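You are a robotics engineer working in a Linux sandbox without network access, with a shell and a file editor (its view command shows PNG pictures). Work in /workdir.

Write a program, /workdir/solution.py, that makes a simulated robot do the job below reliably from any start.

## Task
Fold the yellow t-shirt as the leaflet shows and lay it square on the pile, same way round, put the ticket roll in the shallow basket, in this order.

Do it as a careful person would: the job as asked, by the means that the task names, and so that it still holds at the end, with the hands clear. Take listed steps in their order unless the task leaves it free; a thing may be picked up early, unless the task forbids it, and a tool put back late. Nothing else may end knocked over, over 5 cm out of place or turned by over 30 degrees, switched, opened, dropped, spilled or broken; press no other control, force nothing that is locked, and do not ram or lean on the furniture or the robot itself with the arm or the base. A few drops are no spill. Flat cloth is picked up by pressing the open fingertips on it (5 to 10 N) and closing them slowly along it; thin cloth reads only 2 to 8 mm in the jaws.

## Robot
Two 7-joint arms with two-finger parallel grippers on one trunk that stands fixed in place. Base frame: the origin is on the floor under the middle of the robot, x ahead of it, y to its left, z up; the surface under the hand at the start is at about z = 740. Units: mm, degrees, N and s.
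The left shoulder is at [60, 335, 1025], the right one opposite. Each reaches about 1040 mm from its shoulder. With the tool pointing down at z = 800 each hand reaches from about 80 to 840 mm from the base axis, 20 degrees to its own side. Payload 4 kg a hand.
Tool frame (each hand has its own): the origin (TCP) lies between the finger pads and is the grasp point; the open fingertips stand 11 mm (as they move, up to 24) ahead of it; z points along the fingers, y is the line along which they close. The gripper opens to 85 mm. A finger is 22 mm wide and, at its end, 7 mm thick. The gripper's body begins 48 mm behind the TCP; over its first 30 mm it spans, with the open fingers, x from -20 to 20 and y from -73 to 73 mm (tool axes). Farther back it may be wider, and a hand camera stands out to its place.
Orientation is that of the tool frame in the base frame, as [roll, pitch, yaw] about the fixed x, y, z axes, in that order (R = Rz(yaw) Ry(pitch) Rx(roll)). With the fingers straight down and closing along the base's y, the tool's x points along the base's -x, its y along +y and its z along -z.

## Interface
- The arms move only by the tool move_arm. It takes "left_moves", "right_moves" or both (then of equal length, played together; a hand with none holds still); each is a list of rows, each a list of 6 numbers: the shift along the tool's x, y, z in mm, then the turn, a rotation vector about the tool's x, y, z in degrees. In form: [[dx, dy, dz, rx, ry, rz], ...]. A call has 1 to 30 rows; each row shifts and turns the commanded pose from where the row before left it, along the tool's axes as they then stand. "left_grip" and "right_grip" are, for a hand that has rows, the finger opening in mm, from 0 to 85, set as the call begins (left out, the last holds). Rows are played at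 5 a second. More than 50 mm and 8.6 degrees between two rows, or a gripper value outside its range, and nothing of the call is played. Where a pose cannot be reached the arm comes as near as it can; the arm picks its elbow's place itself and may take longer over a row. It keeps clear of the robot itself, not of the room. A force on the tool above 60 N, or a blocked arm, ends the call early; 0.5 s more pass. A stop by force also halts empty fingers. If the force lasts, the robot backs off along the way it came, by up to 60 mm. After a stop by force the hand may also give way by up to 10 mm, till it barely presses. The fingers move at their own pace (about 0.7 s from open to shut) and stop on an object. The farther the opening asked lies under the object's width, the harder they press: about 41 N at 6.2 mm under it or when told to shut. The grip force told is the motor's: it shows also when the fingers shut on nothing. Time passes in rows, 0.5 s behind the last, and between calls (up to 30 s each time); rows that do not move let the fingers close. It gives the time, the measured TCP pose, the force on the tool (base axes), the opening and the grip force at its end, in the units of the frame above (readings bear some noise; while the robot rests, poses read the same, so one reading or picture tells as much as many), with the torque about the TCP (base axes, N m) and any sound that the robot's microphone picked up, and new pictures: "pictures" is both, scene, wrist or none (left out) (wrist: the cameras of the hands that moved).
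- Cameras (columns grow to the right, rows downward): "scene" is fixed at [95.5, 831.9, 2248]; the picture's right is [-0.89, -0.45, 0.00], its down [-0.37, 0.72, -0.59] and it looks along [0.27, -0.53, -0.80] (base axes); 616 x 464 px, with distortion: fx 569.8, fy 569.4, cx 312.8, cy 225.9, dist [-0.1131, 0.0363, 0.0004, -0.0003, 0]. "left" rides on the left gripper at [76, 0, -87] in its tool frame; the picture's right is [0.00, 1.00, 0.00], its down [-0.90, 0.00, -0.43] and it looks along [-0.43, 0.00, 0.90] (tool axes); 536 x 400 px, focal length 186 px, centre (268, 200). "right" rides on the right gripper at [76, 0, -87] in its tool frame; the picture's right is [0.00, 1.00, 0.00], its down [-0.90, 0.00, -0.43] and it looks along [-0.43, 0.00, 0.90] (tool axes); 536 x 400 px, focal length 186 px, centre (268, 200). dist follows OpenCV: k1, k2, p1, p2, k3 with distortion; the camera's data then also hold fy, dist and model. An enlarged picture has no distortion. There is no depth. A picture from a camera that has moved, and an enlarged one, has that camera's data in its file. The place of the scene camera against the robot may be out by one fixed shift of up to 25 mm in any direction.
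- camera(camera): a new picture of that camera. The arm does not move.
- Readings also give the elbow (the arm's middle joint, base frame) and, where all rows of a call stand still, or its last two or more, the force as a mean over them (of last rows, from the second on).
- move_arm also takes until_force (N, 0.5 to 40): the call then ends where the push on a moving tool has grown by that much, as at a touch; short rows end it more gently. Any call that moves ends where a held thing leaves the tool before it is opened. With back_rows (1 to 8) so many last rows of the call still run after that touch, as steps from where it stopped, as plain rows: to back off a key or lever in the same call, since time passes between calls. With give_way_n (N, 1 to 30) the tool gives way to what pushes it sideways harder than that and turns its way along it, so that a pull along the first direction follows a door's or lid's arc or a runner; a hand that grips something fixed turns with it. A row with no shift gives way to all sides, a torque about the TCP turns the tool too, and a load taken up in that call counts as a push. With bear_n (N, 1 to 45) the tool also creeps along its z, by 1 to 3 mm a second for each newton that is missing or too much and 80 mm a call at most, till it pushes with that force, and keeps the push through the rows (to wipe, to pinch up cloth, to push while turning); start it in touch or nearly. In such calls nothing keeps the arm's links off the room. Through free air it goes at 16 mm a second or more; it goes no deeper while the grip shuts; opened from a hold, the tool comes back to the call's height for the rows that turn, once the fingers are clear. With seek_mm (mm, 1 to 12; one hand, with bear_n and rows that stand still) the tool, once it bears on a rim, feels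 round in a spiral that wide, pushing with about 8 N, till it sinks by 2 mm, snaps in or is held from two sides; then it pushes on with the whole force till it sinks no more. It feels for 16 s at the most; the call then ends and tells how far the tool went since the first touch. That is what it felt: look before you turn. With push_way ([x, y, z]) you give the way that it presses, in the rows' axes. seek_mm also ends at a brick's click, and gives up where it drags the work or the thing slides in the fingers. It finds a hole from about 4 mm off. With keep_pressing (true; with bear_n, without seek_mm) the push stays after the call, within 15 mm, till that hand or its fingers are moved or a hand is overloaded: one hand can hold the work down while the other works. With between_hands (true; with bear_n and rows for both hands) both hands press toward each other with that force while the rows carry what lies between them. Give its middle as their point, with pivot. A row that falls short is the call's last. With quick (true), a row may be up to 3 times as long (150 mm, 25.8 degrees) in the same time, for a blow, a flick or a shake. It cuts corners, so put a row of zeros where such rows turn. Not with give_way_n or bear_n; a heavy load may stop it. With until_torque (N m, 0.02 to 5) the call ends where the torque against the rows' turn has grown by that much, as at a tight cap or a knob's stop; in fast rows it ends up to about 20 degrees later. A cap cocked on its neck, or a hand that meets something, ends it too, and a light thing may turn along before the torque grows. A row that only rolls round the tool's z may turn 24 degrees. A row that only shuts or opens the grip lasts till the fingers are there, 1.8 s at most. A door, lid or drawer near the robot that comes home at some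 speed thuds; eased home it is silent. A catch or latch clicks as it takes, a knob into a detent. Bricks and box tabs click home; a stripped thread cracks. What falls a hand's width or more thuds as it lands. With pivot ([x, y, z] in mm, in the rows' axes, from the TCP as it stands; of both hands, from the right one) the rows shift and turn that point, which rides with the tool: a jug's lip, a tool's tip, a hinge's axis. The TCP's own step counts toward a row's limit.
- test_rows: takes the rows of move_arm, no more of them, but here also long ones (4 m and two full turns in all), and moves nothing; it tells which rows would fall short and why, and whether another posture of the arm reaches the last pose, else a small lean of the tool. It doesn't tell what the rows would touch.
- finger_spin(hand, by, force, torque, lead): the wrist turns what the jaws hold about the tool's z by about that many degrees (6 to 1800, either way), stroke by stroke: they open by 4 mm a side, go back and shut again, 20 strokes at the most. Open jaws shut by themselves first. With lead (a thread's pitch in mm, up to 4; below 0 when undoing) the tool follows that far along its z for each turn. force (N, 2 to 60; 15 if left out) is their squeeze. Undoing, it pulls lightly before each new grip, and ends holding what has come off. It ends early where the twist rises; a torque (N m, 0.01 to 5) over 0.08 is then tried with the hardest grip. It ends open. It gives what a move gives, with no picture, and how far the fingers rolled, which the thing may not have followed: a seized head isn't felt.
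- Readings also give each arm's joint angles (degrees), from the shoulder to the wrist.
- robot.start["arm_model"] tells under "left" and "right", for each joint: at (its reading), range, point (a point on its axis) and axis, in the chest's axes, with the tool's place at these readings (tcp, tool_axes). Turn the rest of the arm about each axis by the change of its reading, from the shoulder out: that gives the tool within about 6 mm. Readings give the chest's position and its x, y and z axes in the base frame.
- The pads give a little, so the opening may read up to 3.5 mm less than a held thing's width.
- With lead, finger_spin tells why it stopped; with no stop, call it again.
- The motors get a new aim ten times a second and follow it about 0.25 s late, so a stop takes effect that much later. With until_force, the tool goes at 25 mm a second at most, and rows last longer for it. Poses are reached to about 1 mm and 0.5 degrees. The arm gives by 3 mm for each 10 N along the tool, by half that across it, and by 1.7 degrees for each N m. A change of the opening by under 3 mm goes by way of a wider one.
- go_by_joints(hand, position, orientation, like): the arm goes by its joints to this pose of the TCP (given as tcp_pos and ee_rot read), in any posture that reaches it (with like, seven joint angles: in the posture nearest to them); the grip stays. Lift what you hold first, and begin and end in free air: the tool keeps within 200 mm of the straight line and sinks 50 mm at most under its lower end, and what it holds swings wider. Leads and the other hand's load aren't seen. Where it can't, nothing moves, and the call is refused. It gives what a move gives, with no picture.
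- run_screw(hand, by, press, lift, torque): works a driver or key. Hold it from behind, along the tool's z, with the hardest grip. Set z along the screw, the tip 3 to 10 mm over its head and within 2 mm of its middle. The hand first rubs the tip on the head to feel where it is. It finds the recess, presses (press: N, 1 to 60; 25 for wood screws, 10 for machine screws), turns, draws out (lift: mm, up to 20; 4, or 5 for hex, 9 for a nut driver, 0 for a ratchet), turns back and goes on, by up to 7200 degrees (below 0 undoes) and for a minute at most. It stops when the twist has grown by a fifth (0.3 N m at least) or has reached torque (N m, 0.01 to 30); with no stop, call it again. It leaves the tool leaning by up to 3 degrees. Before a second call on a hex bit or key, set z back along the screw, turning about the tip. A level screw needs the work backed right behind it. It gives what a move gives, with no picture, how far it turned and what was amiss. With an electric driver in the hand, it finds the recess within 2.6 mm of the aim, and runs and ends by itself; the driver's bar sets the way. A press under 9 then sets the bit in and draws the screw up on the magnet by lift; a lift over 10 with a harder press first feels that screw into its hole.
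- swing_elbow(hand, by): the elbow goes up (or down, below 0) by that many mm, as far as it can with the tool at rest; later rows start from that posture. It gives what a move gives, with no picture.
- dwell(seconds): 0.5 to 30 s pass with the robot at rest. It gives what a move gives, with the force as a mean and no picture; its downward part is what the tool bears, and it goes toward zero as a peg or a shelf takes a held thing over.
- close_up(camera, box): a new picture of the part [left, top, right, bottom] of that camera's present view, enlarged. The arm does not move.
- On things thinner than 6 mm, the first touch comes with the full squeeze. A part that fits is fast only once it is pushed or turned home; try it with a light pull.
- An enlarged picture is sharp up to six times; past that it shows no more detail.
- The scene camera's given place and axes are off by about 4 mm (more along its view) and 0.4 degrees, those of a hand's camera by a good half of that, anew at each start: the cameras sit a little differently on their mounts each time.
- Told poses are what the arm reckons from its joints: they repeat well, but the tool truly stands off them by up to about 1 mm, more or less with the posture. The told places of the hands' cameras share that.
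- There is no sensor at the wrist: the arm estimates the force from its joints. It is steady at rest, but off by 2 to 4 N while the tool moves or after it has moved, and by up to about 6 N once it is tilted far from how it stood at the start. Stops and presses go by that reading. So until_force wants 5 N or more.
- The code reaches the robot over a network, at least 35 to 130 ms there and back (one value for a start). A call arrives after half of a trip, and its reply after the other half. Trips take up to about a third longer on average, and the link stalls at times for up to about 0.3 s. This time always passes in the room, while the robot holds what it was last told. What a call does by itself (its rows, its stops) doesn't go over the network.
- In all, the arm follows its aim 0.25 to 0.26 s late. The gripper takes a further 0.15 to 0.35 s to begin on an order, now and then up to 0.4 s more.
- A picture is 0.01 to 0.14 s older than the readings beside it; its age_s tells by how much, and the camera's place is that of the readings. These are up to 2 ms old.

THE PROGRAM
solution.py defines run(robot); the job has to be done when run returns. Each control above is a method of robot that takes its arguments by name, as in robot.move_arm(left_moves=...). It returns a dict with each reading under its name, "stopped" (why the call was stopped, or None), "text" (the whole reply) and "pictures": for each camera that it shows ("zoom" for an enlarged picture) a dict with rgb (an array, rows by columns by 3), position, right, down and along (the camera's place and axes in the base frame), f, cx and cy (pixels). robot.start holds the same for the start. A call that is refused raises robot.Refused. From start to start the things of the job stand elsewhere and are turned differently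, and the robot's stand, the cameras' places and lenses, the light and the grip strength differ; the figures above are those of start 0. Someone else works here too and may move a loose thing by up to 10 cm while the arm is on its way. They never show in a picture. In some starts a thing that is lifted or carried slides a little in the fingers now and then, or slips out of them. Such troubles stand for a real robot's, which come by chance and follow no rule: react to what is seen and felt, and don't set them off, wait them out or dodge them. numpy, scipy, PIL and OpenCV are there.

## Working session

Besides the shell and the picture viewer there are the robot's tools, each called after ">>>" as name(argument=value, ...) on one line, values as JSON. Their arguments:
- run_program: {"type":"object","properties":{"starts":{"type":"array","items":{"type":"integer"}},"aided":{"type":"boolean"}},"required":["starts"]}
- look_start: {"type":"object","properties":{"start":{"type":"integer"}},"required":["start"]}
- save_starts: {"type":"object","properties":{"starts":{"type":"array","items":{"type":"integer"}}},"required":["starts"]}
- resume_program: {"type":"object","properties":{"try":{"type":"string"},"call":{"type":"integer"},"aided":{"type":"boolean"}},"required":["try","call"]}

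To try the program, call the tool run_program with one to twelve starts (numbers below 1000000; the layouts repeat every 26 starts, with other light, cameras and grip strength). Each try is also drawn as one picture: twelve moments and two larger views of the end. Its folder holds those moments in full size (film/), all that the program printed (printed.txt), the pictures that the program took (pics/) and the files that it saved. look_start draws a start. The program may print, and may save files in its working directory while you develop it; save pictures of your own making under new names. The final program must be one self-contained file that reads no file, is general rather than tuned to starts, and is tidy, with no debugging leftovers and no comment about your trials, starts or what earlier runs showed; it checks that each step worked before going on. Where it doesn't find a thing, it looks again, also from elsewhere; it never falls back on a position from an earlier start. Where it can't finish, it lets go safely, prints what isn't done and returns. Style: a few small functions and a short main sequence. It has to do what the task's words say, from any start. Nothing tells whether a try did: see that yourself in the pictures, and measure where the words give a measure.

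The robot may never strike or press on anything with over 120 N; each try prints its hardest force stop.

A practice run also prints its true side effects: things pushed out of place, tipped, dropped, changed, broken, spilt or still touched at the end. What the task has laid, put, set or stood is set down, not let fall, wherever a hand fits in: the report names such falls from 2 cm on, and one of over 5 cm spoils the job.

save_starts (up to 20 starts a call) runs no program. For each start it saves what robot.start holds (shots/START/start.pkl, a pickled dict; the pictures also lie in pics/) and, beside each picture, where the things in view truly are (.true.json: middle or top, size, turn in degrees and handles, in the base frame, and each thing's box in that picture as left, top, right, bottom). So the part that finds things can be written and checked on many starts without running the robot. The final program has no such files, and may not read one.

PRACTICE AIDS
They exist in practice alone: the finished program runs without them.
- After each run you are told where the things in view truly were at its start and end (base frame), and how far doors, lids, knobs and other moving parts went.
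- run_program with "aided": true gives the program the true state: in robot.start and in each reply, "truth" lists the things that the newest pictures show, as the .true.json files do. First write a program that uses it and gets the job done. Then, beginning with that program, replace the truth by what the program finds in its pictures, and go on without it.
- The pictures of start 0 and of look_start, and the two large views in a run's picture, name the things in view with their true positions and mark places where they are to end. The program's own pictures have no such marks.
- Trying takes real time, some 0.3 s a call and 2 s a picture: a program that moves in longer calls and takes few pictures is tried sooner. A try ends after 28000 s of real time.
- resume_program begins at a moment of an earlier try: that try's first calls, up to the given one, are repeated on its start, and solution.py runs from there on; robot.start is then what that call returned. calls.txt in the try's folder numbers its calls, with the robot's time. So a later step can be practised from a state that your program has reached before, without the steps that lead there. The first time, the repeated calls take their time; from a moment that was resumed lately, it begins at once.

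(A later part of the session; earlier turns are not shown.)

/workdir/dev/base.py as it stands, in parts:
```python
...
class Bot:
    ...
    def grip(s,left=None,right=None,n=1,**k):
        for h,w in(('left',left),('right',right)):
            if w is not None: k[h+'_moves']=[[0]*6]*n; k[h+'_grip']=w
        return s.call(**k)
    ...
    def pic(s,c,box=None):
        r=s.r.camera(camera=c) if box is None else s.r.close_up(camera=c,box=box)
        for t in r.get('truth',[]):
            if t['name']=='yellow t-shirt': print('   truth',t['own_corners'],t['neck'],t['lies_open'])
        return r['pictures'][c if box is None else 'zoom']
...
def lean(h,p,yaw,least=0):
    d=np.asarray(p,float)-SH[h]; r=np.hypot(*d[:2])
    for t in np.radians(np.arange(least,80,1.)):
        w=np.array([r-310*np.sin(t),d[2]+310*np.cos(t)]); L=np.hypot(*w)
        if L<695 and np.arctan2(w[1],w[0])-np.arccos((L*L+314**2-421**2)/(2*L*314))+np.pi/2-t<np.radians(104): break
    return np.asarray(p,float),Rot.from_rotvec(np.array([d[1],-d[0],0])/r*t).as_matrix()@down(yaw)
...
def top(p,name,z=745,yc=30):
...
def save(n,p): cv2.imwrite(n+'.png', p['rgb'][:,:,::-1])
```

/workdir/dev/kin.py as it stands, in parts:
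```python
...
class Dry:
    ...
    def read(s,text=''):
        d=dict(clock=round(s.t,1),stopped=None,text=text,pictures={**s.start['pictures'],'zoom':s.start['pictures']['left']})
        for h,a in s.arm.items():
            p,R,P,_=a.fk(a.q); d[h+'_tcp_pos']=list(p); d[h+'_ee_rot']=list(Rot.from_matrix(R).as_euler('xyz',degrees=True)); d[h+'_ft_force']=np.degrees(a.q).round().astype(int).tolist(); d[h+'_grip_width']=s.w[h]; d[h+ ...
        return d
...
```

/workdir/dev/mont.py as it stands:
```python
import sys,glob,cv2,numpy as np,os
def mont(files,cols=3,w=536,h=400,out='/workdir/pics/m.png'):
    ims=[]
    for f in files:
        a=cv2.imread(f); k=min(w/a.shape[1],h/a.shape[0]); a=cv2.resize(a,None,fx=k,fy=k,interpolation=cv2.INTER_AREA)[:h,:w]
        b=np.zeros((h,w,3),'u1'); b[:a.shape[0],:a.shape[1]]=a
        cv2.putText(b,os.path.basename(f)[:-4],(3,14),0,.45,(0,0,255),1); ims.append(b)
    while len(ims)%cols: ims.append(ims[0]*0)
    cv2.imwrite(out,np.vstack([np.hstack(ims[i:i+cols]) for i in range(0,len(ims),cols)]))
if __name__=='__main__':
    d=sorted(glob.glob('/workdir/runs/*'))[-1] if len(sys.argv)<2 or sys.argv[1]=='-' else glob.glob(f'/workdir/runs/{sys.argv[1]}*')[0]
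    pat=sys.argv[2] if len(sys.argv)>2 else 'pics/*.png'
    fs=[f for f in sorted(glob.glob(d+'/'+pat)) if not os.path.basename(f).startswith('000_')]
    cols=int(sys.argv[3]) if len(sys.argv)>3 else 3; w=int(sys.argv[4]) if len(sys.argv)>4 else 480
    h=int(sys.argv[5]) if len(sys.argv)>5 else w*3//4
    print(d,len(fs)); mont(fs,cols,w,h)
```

>>> run_program(starts=[0,2,5,6,8,9,12,15,17,18,19,21], aided=true)

```text
start 0: the program ran to its end; ended at 14 s after 13 calls; force stops 0; side effects: none; picture: runs/008_start0/film.png
truly, at the start (base frame, mm): yellow t-shirt middle [469.0, 145.0, 782.0], its own corners (two of the hem, then the upper outer ends) [[444.0, 116.0, 746.0], [467.0, 170.0, 745.0], [464.0, 233.0, 745.0], [504.0, 85.0, 745.0]], the middle of its top edge [469.0, 191.0, 796.0], 18% lying open; ticket roll middle [785.0, -459.0, 755.0], turned 9.0 degrees; folded yellow t-shirt middle [451.0, -505.0, 771.0], turned -74.0 degrees; shallow basket middle [460.0, 148.0, 770.0], turned -102.0 degrees; folded yellow t-shirt middle [460.0, -493.0, 750.0], turned -76.0 degrees; raffle lollipop carton middle [780.0, 225.0, 890.0], turned -92.0 degrees; mint chew carton middle [780.0, -747.0, 890.0], turned -93.0 degrees
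truly, at the end (base frame, mm): yellow t-shirt middle [469.0, 145.0, 782.0], its own corners (two of the hem, then the upper outer ends) [[444.0, 116.0, 746.0], [467.0, 170.0, 745.0], [464.0, 233.0, 745.0], [504.0, 85.0, 745.0]], the middle of its top edge [469.0, 191.0, 796.0], 18% lying open; ticket roll middle [785.0, -459.0, 755.0], turned 9.0 degrees; shallow basket middle [460.0, 148.0, 770.0], turned -102.0 degrees; leaflet middle [750.0, -125.0, 873.0], turned -100.0 degrees; raffle lollipop carton middle [780.0, 225.0, 890.0], turned -92.0 degrees
21.69672989845276 Wed Dec 23 14:06:35 2026

start 2: the program ran to its end; ended at 14 s after 13 calls; force stops 0; side effects: none; picture: runs/008_start2/film.png
truly, at the start (base frame, mm): yellow t-shirt middle [461.0, 231.0, 782.0], its own corners (two of the hem, then the upper outer ends) [[459.0, 192.0, 746.0], [443.0, 249.0, 745.0], [402.0, 297.0, 745.0], [526.0, 206.0, 745.0]], the middle of its top edge [433.0, 267.0, 796.0], 18% lying open; ticket roll middle [636.0, -509.0, 755.0], turned -88.0 degrees; shallow basket middle [452.0, 228.0, 770.0], turned -64.0 degrees; raffle lollipop carton middle [780.0, 275.0, 890.0], turned -92.0 degrees
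truly, at the end (base frame, mm): yellow t-shirt middle [461.0, 231.0, 782.0], its own corners (two of the hem, then the upper outer ends) [[459.0, 192.0, 746.0], [443.0, 249.0, 745.0], [402.0, 297.0, 745.0], [526.0, 206.0, 745.0]], the middle of its top edge [433.0, 267.0, 796.0], 18% lying open; ticket roll middle [636.0, -509.0, 755.0], turned -88.0 degrees; shallow basket middle [452.0, 228.0, 770.0], turned -64.0 degrees; raffle lollipop carton middle [780.0, 275.0, 890.0], turned -92.0 degrees
25.124678134918213 Wed Dec 23 14:05:58 2026

start 5: the program crashed; ended at 6 s after 4 calls; force stops 0; side effects: none; picture: runs/008_start5/film.png
truly, at the start (base frame, mm): yellow t-shirt middle [531.0, 88.0, 782.0], its own corners (two of the hem, then the upper outer ends) [[498.0, 68.0, 746.0], [537.0, 112.0, 745.0], [554.0, 172.0, 745.0], [545.0, 19.0, 745.0]], the middle of its top edge [546.0, 131.0, 796.0], 18% lying open; ticket roll middle [743.0, -547.0, 755.0], turned 85.0 degrees; shallow basket middle [523.0, 93.0, 770.0], turned -121.0 degrees; raffle lollipop carton middle [830.0, 175.0, 890.0], turned -92.0 degrees; raffle lollipop carton middle [830.0, 175.0, 790.0], turned -88.0 degrees; raffle lollipop carton middle [950.0, 175.0, 890.0], turned -92.0 degrees
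truly, at the end (base frame, mm): yellow t-shirt middle [531.0, 88.0, 782.0], its own corners (two of the hem, then the upper outer ends) [[498.0, 68.0, 746.0], [537.0, 112.0, 745.0], [554.0, 172.0, 745.0], [545.0, 19.0, 745.0]], the middle of its top edge [546.0, 131.0, 796.0], 18% lying open; ticket roll middle [743.0, -547.0, 755.0], turned 85.0 degrees; folded yellow t-shirt middle [541.0, -553.0, 771.0], turned -60.0 degrees; folded yellow t-shirt middle [547.0, -548.0, 750.0], turned -63.0 degrees
Traceback (most recent call last):
  File "solution.py", line 85, in run
    B=np.array(T['shallow basket']['centre']); P=np.array(T['folded yellow t-shirt771']['centre'] if 'folded yellow t-shirt771' in T else B-[0,750,0])
               ~^^^^^^^^^^^^^^^^^^
KeyError: 'shallow basket'

start 6: the program ran to its end; ended at 13 s after 13 calls; force stops 0; side effects: none; picture: runs/008_start6/film.png
truly, at the start (base frame, mm): yellow t-shirt middle [637.0, 354.0, 782.0], its own corners (two of the hem, then the upper outer ends) [[605.0, 332.0, 746.0], [641.0, 378.0, 745.0], [654.0, 440.0, 745.0], [656.0, 286.0, 745.0]], the middle of its top edge [649.0, 398.0, 796.0], 18% lying open; ticket roll middle [780.0, -265.0, 755.0], turned 142.0 degrees; shallow basket middle [629.0, 359.0, 770.0], turned -117.0 degrees; folded yellow t-shirt middle [582.0, -335.0, 771.0], turned -87.0 degrees; folded yellow t-shirt middle [593.0, -330.0, 750.0], turned -89.0 degrees
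truly, at the end (base frame, mm): yellow t-shirt middle [637.0, 354.0, 782.0], its own corners (two of the hem, then the upper outer ends) [[605.0, 332.0, 746.0], [641.0, 378.0, 745.0], [654.0, 440.0, 745.0], [656.0, 286.0, 745.0]], the middle of its top edge [649.0, 398.0, 796.0], 18% lying open; ticket roll middle [780.0, -265.0, 755.0], turned 142.0 degrees; folded yellow t-shirt middle [582.0, -335.0, 771.0], turned -87.0 degrees; folded yellow t-shirt middle [593.0, -330.0, 750.0], turned -89.0 degrees; leaflet middle [938.0, 98.0, 873.0], turned -78.0 degrees; mint chew carton middle [880.0, -547.0, 890.0], turned -93.0 degrees
20.790992736816406 Wed Dec 23 14:06:32 2026

start 8: the program ran to its end; ended at 13 s after 13 calls; force stops 0; side effects: none; picture: runs/008_start8/film.png
truly, at the start (base frame, mm): yellow t-shirt middle [550.0, 226.0, 782.0], its own corners (two of the hem, then the upper outer ends) [[532.0, 192.0, 746.0], [542.0, 250.0, 745.0], [525.0, 311.0, 745.0], [598.0, 175.0, 745.0]], the middle of its top edge [540.0, 271.0, 796.0], 18% lying open; ticket roll middle [705.0, -381.0, 755.0], turned -57.0 degrees; raffle lollipop carton middle [780.0, 325.0, 890.0], turned -92.0 degrees; shallow basket middle [540.0, 227.0, 770.0], turned -89.0 degrees; raffle lollipop carton middle [780.0, 325.0, 790.0], turned -88.0 degrees; raffle lollipop carton middle [900.0, 325.0, 890.0], turned -92.0 degrees; raffle lollipop carton middle [900.0, 325.0, 790.0], turned -88.0 degrees; folded yellow t-shirt middle [481.0, -388.0, 771.0], turned -55.0 degrees; folded yellow t-shirt middle [485.0, -382.0, 750.0], turned -57.0 degrees
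truly, at the end (base frame, mm): yellow t-shirt middle [550.0, 226.0, 782.0], its own corners (two of the hem, then the upper outer ends) [[532.0, 192.0, 746.0], [542.0, 250.0, 745.0], [525.0, 311.0, 745.0], [598.0, 175.0, 745.0]], the middle of its top edge [540.0, 271.0, 796.0], 18% lying open; ticket roll middle [705.0, -381.0, 755.0], turned -57.0 degrees; shallow basket middle [540.0, 227.0, 770.0], turned -89.0 degrees; raffle lollipop carton middle [780.0, 325.0, 890.0], turned -92.0 degrees; raffle lollipop carton middle [780.0, 325.0, 790.0], turned -88.0 degrees; leaflet middle [852.0, -87.0, 873.0], turned -85.0 degrees
24.775919437408447 Wed Dec 23 14:05:58 2026

start 9: the program ran to its end; ended at 13 s after 13 calls; force stops 0; side effects: none; picture: runs/008_start9/film.png
truly, at the start (base frame, mm): yellow t-shirt middle [469.0, 105.0, 782.0], its own corners (two of the hem, then the upper outer ends) [[446.0, 74.0, 746.0], [464.0, 130.0, 745.0], [454.0, 192.0, 745.0], [510.0, 49.0, 745.0]], the middle of its top edge [464.0, 151.0, 796.0], 17% lying open; ticket roll middle [563.0, -680.0, 755.0], turned -155.0 degrees; shallow basket middle [459.0, 107.0, 770.0], turned -97.0 degrees; folded yellow t-shirt middle [458.0, -502.0, 771.0], turned -102.0 degrees; folded yellow t-shirt middle [468.0, -504.0, 750.0], turned -104.0 degrees; raffle lollipop carton middle [780.0, 225.0, 890.0], turned -92.0 degrees; leaflet middle [845.0, -208.0, 873.0], turned -100.0 degrees
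truly, at the end (base frame, mm): yellow t-shirt middle [469.0, 105.0, 782.0], its own corners (two of the hem, then the upper outer ends) [[446.0, 74.0, 746.0], [464.0, 130.0, 745.0], [454.0, 192.0, 745.0], [510.0, 49.0, 745.0]], the middle of its top edge [464.0, 151.0, 796.0], 17% lying open; ticket roll middle [563.0, -680.0, 755.0], turned -155.0 degrees; shallow basket middle [459.0, 107.0, 770.0], turned -97.0 degrees; raffle lollipop carton middle [780.0, 225.0, 890.0], turned -92.0 degrees
25.129254817962646 Wed Dec 23 14:05:58 2026

start 12: the program crashed; ended at 6 s after 4 calls; force stops 0; side effects: none; picture: runs/008_start12/film.png
truly, at the start (base frame, mm): yellow t-shirt middle [635.0, 157.0, 782.0], its own corners (two of the hem, then the upper outer ends) [[640.0, 118.0, 746.0], [615.0, 172.0, 745.0], [567.0, 212.0, 745.0], [704.0, 141.0, 745.0]], the middle of its top edge [602.0, 188.0, 796.0], 18% lying open; ticket roll middle [779.0, -462.0, 755.0], turned 144.0 degrees; shallow basket middle [627.0, 152.0, 770.0], turned -55.0 degrees
truly, at the end (base frame, mm): yellow t-shirt middle [635.0, 157.0, 782.0], its own corners (two of the hem, then the upper outer ends) [[640.0, 118.0, 746.0], [615.0, 172.0, 745.0], [567.0, 212.0, 745.0], [704.0, 141.0, 745.0]], the middle of its top edge [602.0, 188.0, 796.0], 18% lying open; ticket roll middle [779.0, -462.0, 755.0], turned 144.0 degrees
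Traceback (most recent call last):
  File "solution.py", line 85, in run
    B=np.array(T['shallow basket']['centre']); P=np.array(T['folded yellow t-shirt771']['centre'] if 'folded yellow t-shirt771' in T else B-[0,750,0])
               ~^^^^^^^^^^^^^^^^^^
KeyError: 'shallow basket'

start 15: the program crashed; ended at 6 s after 4 calls; force stops 0; side effects: none; picture: runs/008_start15/film.png
truly, at the start (base frame, mm): yellow t-shirt middle [407.0, 732.0, 782.0], its own corners (two of the hem, then the upper outer ends) [[380.0, 704.0, 746.0], [407.0, 756.0, 745.0], [408.0, 819.0, 745.0], [439.0, 669.0, 745.0]], the middle of its top edge [411.0, 777.0, 796.0], 18% lying open; ticket roll middle [719.0, -46.0, 755.0], turned 128.0 degrees; mint chew carton middle [730.0, -197.0, 890.0], turned -93.0 degrees; shallow basket middle [399.0, 735.0, 770.0], turned -106.0 degrees; mint chew carton middle [730.0, -197.0, 790.0], turned -89.0 degrees; leaflet middle [738.0, 383.0, 873.0], turned -95.0 degrees; raffle lollipop carton middle [730.0, 775.0, 890.0], turned -92.0 degrees
truly, at the end (base frame, mm): yellow t-shirt middle [407.0, 732.0, 782.0], its own corners (two of the hem, then the upper outer ends) [[380.0, 704.0, 746.0], [407.0, 756.0, 745.0], [408.0, 819.0, 745.0], [439.0, 669.0, 745.0]], the middle of its top edge [411.0, 777.0, 796.0], 18% lying open; ticket roll middle [719.0, -46.0, 755.0], turned 128.0 degrees; mint chew carton middle [730.0, -197.0, 890.0], turned -93.0 degrees; folded yellow t-shirt middle [392.0, -100.0, 771.0], turned -82.0 degrees; leaflet middle [738.0, 383.0, 873.0], turned -95.0 degrees; folded yellow t-shirt middle [404.0, -90.0, 750.0], turned -84.0 degrees
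Traceback (most recent call last):
  File "solution.py", line 85, in run
    B=np.array(T['shallow basket']['centre']); P=np.array(T['folded yellow t-shirt771']['centre'] if 'folded yellow t-shirt771' in T else B-[0,750,0])
               ~^^^^^^^^^^^^^^^^^^
KeyError: 'shallow basket'

start 17: the program ran to its end; ended at 13 s after 13 calls; force stops 0; side effects: none; picture: runs/008_start17/film.png
truly, at the start (base frame, mm): yellow t-shirt middle [473.0, 387.0, 782.0], its own corners (two of the hem, then the upper outer ends) [[445.0, 360.0, 746.0], [473.0, 412.0, 745.0], [476.0, 475.0, 745.0], [503.0, 323.0, 745.0]], the middle of its top edge [477.0, 432.0, 796.0], 17% lying open; ticket roll middle [617.0, -170.0, 755.0], turned 45.0 degrees; shallow basket middle [464.0, 391.0, 770.0], turned -108.0 degrees; raffle lollipop carton middle [780.0, 425.0, 890.0], turned -92.0 degrees; raffle lollipop carton middle [780.0, 425.0, 790.0], turned -88.0 degrees
truly, at the end (base frame, mm): yellow t-shirt middle [473.0, 387.0, 782.0], its own corners (two of the hem, then the upper outer ends) [[445.0, 360.0, 746.0], [473.0, 412.0, 745.0], [476.0, 475.0, 745.0], [503.0, 323.0, 745.0]], the middle of its top edge [477.0, 432.0, 796.0], 17% lying open; ticket roll middle [617.0, -170.0, 755.0], turned 45.0 degrees; shallow basket middle [464.0, 391.0, 770.0], turned -108.0 degrees; raffle lollipop carton middle [780.0, 425.0, 890.0], turned -92.0 degrees; leaflet middle [807.0, 92.0, 873.0], turned -88.0 degrees; raffle lollipop carton middle [780.0, 425.0, 790.0], turned -88.0 degrees
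20.403115034103394 Wed Dec 23 14:06:32 2026

start 18: the program ran to its end; ended at 14 s after 13 calls; force stops 0; side effects: none; picture: runs/008_start18/film.png
truly, at the start (base frame, mm): yellow t-shirt middle [496.0, 190.0, 782.0], its own corners (two of the hem, then the upper outer ends) [[466.0, 165.0, 746.0], [498.0, 215.0, 745.0], [506.0, 277.0, 745.0], [521.0, 124.0, 745.0]], the middle of its top edge [504.0, 235.0, 796.0], 18% lying open; ticket roll middle [756.0, -443.0, 755.0], turned 165.0 degrees; folded yellow t-shirt middle [435.0, -590.0, 771.0], turned -86.0 degrees; folded yellow t-shirt middle [447.0, -584.0, 750.0], turned -89.0 degrees; shallow basket middle [488.0, 194.0, 770.0], turned -112.0 degrees; raffle lollipop carton middle [780.0, 275.0, 890.0], turned -92.0 degrees
truly, at the end (base frame, mm): yellow t-shirt middle [496.0, 190.0, 782.0], its own corners (two of the hem, then the upper outer ends) [[466.0, 165.0, 746.0], [498.0, 215.0, 745.0], [506.0, 277.0, 745.0], [521.0, 124.0, 745.0]], the middle of its top edge [504.0, 235.0, 796.0], 18% lying open; ticket roll middle [756.0, -443.0, 755.0], turned 165.0 degrees; shallow basket middle [488.0, 194.0, 770.0], turned -112.0 degrees; raffle lollipop carton middle [780.0, 275.0, 890.0], turned -92.0 degrees; raffle lollipop carton middle [780.0, 275.0, 790.0], turned -88.0 degrees; leaflet middle [825.0, -163.0, 873.0], turned -88.0 degrees
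21.84301257133484 Wed Dec 23 14:06:36 2026

start 19: the program ran to its end; ended at 11 s after 13 calls; force stops 0; side effects: none; picture: runs/008_start19/film.png
truly, at the start (base frame, mm): yellow t-shirt middle [490.0, 457.0, 782.0], its own corners (two of the hem, then the upper outer ends) [[466.0, 426.0, 746.0], [486.0, 482.0, 745.0], [480.0, 544.0, 745.0], [528.0, 398.0, 745.0]], the middle of its top edge [488.0, 502.0, 796.0], 18% lying open; ticket roll middle [748.0, -164.0, 755.0], turned -102.0 degrees; shallow basket middle [481.0, 459.0, 770.0], turned -99.0 degrees; raffle lollipop carton middle [780.0, 525.0, 890.0], turned -92.0 degrees; raffle lollipop carton middle [780.0, 525.0, 790.0], turned -88.0 degrees; folded yellow t-shirt middle [464.0, -292.0, 771.0], turned -113.0 degrees; folded yellow t-shirt middle [473.0, -287.0, 750.0], turned -116.0 degrees
truly, at the end (base frame, mm): yellow t-shirt middle [490.0, 457.0, 782.0], its own corners (two of the hem, then the upper outer ends) [[466.0, 426.0, 746.0], [486.0, 482.0, 745.0], [480.0, 544.0, 745.0], [528.0, 398.0, 745.0]], the middle of its top edge [488.0, 502.0, 796.0], 18% lying open; ticket roll middle [748.0, -164.0, 755.0], turned -102.0 degrees; folded yellow t-shirt middle [464.0, -292.0, 771.0], turned -113.0 degrees; folded yellow t-shirt middle [473.0, -287.0, 750.0], turned -116.0 degrees; mint chew carton middle [780.0, -447.0, 890.0], turned -93.0 degrees; leaflet middle [806.0, 193.0, 873.0], turned -74.0 degrees
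23.43327832221985 Wed Dec 23 14:05:57 2026

start 21: the program ran to its end; ended at 13 s after 13 calls; force stops 0; side effects: none; picture: runs/008_start21/film.png
truly, at the start (base frame, mm): yellow t-shirt middle [463.0, 470.0, 782.0], its own corners (two of the hem, then the upper outer ends) [[463.0, 431.0, 746.0], [445.0, 487.0, 745.0], [402.0, 533.0, 745.0], [529.0, 446.0, 745.0]], the middle of its top edge [434.0, 504.0, 796.0], 18% lying open; ticket roll middle [634.0, -263.0, 755.0], turned 66.0 degrees; shallow basket middle [454.0, 466.0, 770.0], turned -62.0 degrees; raffle lollipop carton middle [780.0, 525.0, 890.0], turned -92.0 degrees; raffle lollipop carton middle [780.0, 525.0, 790.0], turned -88.0 degrees; raffle lollipop carton middle [900.0, 525.0, 890.0], turned -92.0 degrees; leaflet middle [768.0, 114.0, 873.0], turned -88.0 degrees
truly, at the end (base frame, mm): yellow t-shirt middle [463.0, 470.0, 782.0], its own corners (two of the hem, then the upper outer ends) [[463.0, 431.0, 746.0], [445.0, 487.0, 745.0], [402.0, 533.0, 745.0], [529.0, 446.0, 745.0]], the middle of its top edge [434.0, 504.0, 796.0], 18% lying open; ticket roll middle [634.0, -263.0, 755.0], turned 66.0 degrees; shirt basket top [454.0, 466.0, 744.0], turned -62.0 degrees; folded yellow t-shirt middle [441.0, -305.0, 771.0], turned -84.0 degrees; folded yellow t-shirt middle [452.0, -297.0, 750.0], turned -86.0 degrees; leaflet middle [768.0, 114.0, 873.0], turned -88.0 degrees; mint chew carton middle [780.0, -447.0, 890.0], turned -93.0 degrees
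24.66862392425537 Wed Dec 23 14:05:58 2026
```

```bash
cd /workdir; stat -c '%y %n' runs/008*/solution.py | sort | cut -c12-19,36- | xargs; cat > dev/v1.py <<'E'
import sys;sys.path.append('dev')
from base import *
rows=[]
for s in (0,9,17,21,6):
    out,T=pickle.load(open(f'runs/008_start{s}/survey.pkl','rb'))
    rows.append(np.hstack([cv2.resize(out[i]['rgb'][:,:,::-1],(320,240),interpolation=cv2.INTER_AREA) for i in (1,3,4,5,8)]))
cv2.imwrite('pics/m.png',np.vstack(rows))
E
python3 dev/v1.py
```

```text
14:05:31 runs/008_start2/solution.py 14:05:31 runs/008_start9/solution.py 14:05:31 runs/008_start19/solution.py 14:05:31 runs/008_start8/solution.py 14:05:31 runs/008_start21/solution.py 14:05:32 runs/008_start5/solution.py 14:06:10 runs/008_start6/solution.py 14:06:11 runs/008_start17/solution.py 14:06:11 runs/008_start15/solution.py 14:06:11 runs/008_start12/solution.py 14:06:12 runs/008_start0/solution.py 14:06:13 runs/008_start18/solution.py
```

View /workdir/pics/m.png

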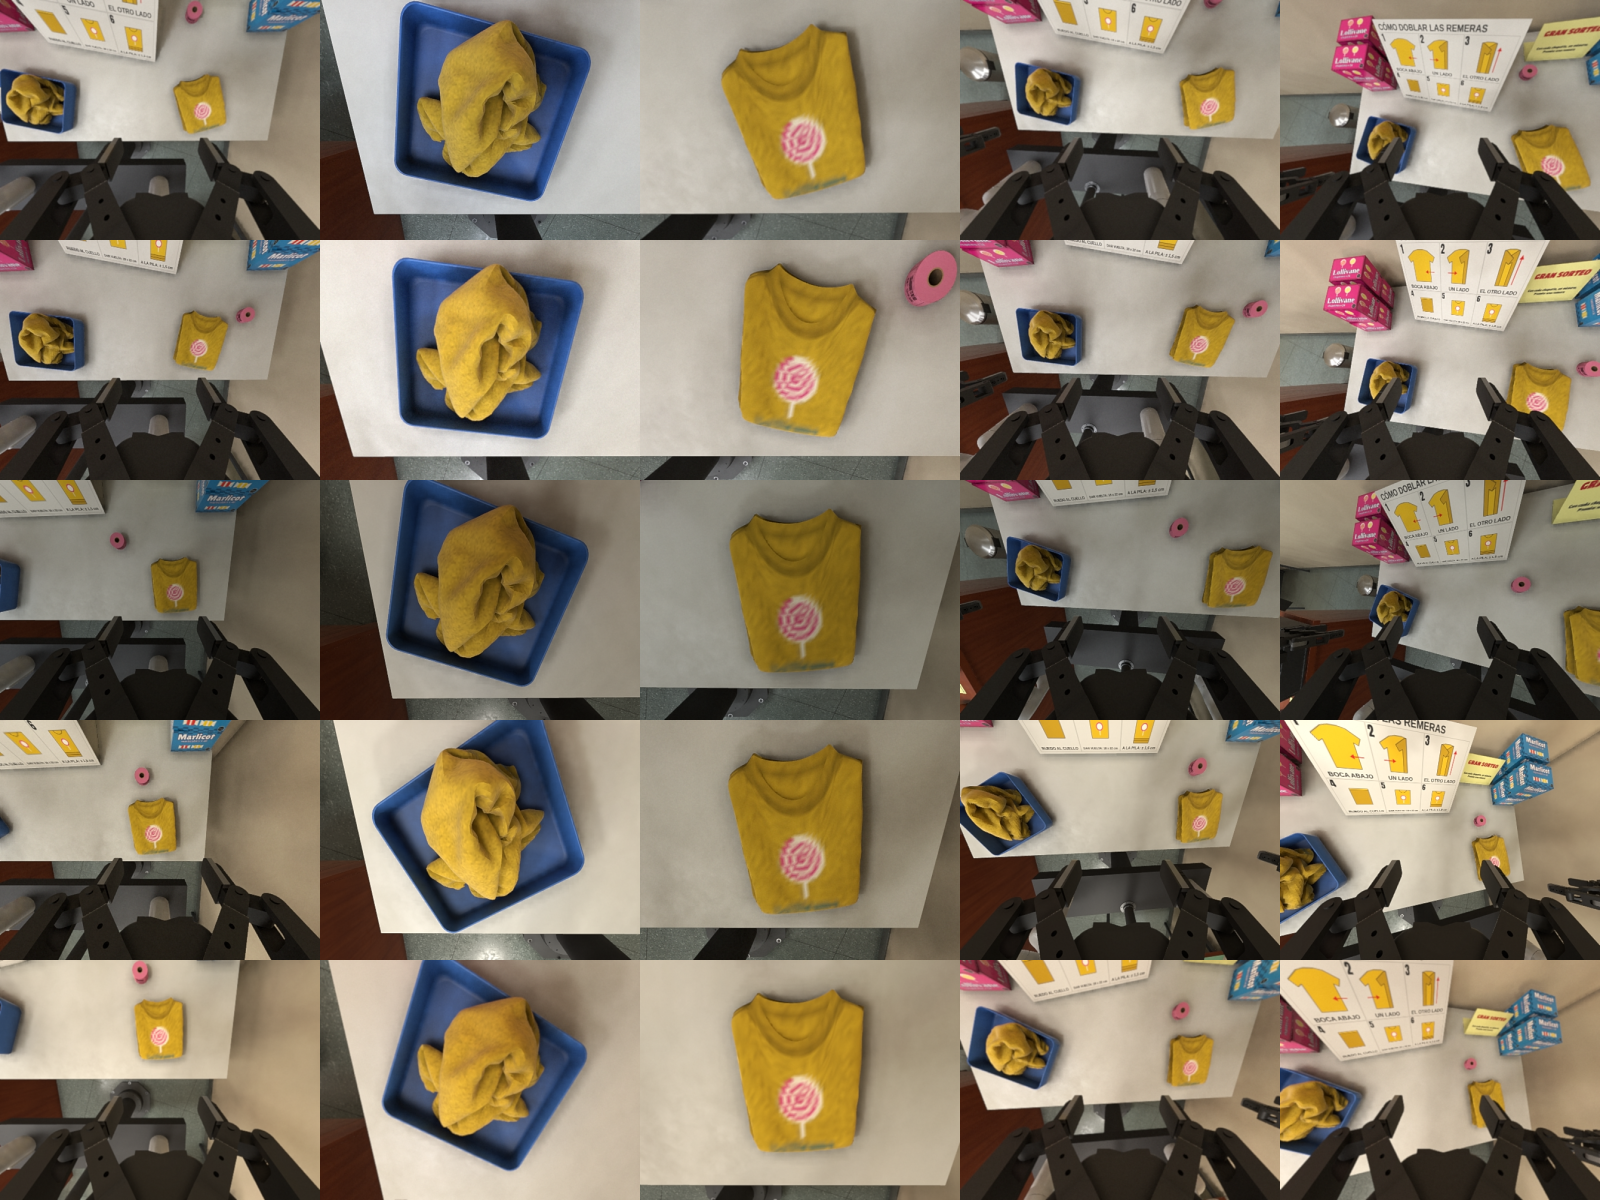

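```bash
cd /workdir; python3 - <<'E'
s=open('dev/base.py').read()
s=s.replace("""or '')
    def go""","""or '',file=open('log.txt','a'))
    def go""").replace("print('   truth',t['own_corners'],t['neck'],t['lies_open'])","s.T=t; print('   truth',t['own_corners'],t['neck'],t['lies_open'],file=open('log.txt','a'))")
open('dev/base.py','w').write(s)
E
cat dev/base.py - > solution.py <<'E'
def L(p,y,t=0): return lean('left',p,y,t)
def R(p,y,t=0): return lean('right',p,y,t)
def run(robot):
    b=Bot(robot); box=[190,170,410,380]; fb=[188,170,348,290]
    b.go(left=[L([415,155,850],0),L([415,155,772],0),L([415,155,762],0)],right=[R([447,-108,850],0),R([447,-108,772],0),R([447,-108,762],0)],left_grip=40,right_grip=40)
    b.grip(0,0); save('a0',b.pic('left',fb)); save('a1',b.pic('right',fb))
    P=[(450,900),(560,1120),(400,1160),(270,1160),(270,1080),(460,870),(650,790),(660,772)]
    b.go(left=[L([x,165,z],0,10*(z>800)) for x,z in P],right=[R([x-15,-95,z],0,10*(z>800)) for x,z in P],step=45)
    b.grip(40,40)
    b.go(left=[L([665,165,860],0),L([450,400,1000],0)],right=[R([650,-95,860],0),R([440,35,1120],0)])
    top(b.pic('right',[88,0,448,270]),'a2');save('a3',b.pic('scene',box))
    C=np.array(b.T['own_corners']); H=C[0]+[-8,10,0]; S=C[3]; H[2]=S[2]=762; U=np.array([0,0,1.])
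    b.go(left=[L([330,100,950],0),L(S+90*U,0),L(S+10*U,0),L(S,0)],right=[R(H+200*U,0),R(H+90*U,0),R(H+10*U,0),R(H,0)])
    b.grip(0,0); save('a4',b.pic('left',fb)); save('a5',b.pic('right',fb))
    P=[(-50,950),(200,1200),(220,1200),(200,1150),(-60,840),(-115,772)]
    b.go(left=[L([400,y-72,z],0,15*(z>800)) for y,z in P],right=[R([645,y,z],0,15*(z>800)) for y,z in P],step=45)
    b.grip(40,40)
    b.go(left=[L([400,-187,860],0),L([450,400,1000],0)],right=[R([645,-115,860],0),R([645,-115,960],0),R([440,35,1120],0)])
    top(b.pic('right',[88,0,448,270]),'a6');save('a7',b.pic('scene',box))
E
```

```text
(no output)
```

>>> resume_program(try="007_start53", call=28, aided=true)

```text
start 53: the program ran to its end; ended at 124 s after 19 calls; force stops 0; side effects: none; picture: runs/009_start53/film.png
truly, at the start (base frame, mm): yellow t-shirt middle [495.0, 383.0, 782.0], its own corners (two of the hem, then the upper outer ends) [[476.0, 349.0, 746.0], [488.0, 407.0, 745.0], [472.0, 467.0, 745.0], [542.0, 331.0, 745.0]], the middle of its top edge [486.0, 427.0, 796.0], 18% lying open; ticket roll middle [735.0, -332.0, 755.0], turned -91.0 degrees; shallow basket middle [486.0, 384.0, 770.0], turned -90.0 degrees; raffle lollipop carton middle [780.0, 425.0, 890.0], turned -92.0 degrees; raffle lollipop carton middle [780.0, 425.0, 790.0], turned -88.0 degrees; raffle lollipop carton middle [900.0, 425.0, 890.0], turned -92.0 degrees
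truly, at the end (base frame, mm): yellow t-shirt middle [531.0, -11.0, 749.0], its own corners (two of the hem, then the upper outer ends) [[648.0, -122.0, 757.0], [618.0, 106.0, 748.0], [463.0, 216.0, 747.0], [400.0, -189.0, 759.0]], the middle of its top edge [363.0, -21.0, 742.0], 69% lying open; shirt basket top [486.0, 384.0, 744.0], turned -90.0 degrees; shallow basket middle [486.0, 384.0, 770.0], turned -90.0 degrees; raffle lollipop carton middle [780.0, 425.0, 890.0], turned -92.0 degrees; raffle lollipop carton middle [780.0, 425.0, 790.0], turned -88.0 degrees
```

```bash
cd /workdir; cat runs/009*/log.txt | uniq; python3 dev/mont.py - 'a*.png' 3 600
```

```text
[8s real 80.2] l [414 154 764] q[6, 42, -29, 116, 38, 31, -61] F5.7 w40.1 r [ 448 -107  764] q[21, 42, -13, 106, 15, 33, -43] F7.9 w40.1  
[69s real 85.8] l [414 152 766] q[6, 42, -29, 115, 37, 32, -61] F8.4 w3.2 r [ 449 -105  766] q[21, 42, -13, 106, 15, 33, -43] F10.2 w4.0  
   truth [[427.0, -117.0, 741.0], [418.0, 152.0, 753.0], [651.0, 250.0, 745.0], [633.0, -156.0, 741.0]] [566.0, 81.0, 746.0] 0.57
[140s real 92.6] l [612 168 800] q[-1, 54, -33, 78, 32, 56, -38] F0.6 w3.2 r [596 -97 801] q[15, 52, -15, 75, 14, 54, -33] F0.2 w4.0  
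[153s real 93.6] l [660 168 768] q[1, 62, -32, 63, 32, 62, -33] F1.3 w3.2 r [645 -97 768] q[16, 61, -14, 61, 14, 61, -30] F4.6 w4.0  
[178s real 96.0] l [659 169 768] q[1, 62, -32, 64, 32, 62, -33] F0.4 w40.1 r [646 -96 769] q[16, 60, -14, 61, 14, 61, -30] F1.1 w40.1  
[190s real 99.5] l [ 450  398 1000] q[-42, 20, -43, 97, 15, 69, -5] F-0.3 w40.1 r [ 439   35 1115] q[36, 32, -16, 52, 9, 97, -49] F-1.4 w40.1  
   truth [[622.0, -107.0, 748.0], [665.0, 168.0, 764.0], [391.0, 264.0, 753.0], [377.0, -124.0, 759.0]] [306.0, 48.0, 742.0] 0.83
[202s real 103.8] l [ 379 -126  766] q[37, 56, -34, 82, 36, 53, -81] F6.4 w40.9 r [615 -96 766] q[16, 57, -13, 70, 13, 54, -31] F5.3 w40.1  
[266s real 109.3] l [ 379 -126  768] q[37, 56, -34, 82, 36, 52, -81] F7.7 w4.4 r [616 -95 768] q[16, 57, -13, 70, 13, 54, -31] F5.6 w3.2  
   truth [[624.0, -95.0, 745.0], [652.0, 166.0, 761.0], [392.0, 264.0, 753.0], [374.0, -128.0, 755.0]] [309.0, 43.0, 742.0] 0.81
[339s real 115.6] l [ 400 -185  768] q[42, 63, -33, 64, 33, 63, -76] F1.9 w3.6 r [ 644 -117  768] q[14, 59, -13, 64, 13, 58, -28] F5.0 w3.2  
[364s real 117.8] l [ 400 -184  767] q[42, 63, -33, 64, 33, 62, -76] F1.5 w39.5 r [ 643 -116  767] q[14, 60, -13, 63, 13, 59, -28] F-0.2 w40.1  
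[381s real 124.0] l [ 450  400 1000] q[-45, 21, -48, 97, 17, 69, -6] F-0.4 w39.5 r [ 439   34 1119] q[36, 32, -17, 52, 9, 98, -50] F0.8 w40.1  
   truth [[648.0, -122.0, 757.0], [618.0, 106.0, 748.0], [463.0, 216.0, 747.0], [400.0, -189.0, 759.0]] [363.0, -21.0, 742.0] 0.69
/workdir/runs/009_start53 8
```

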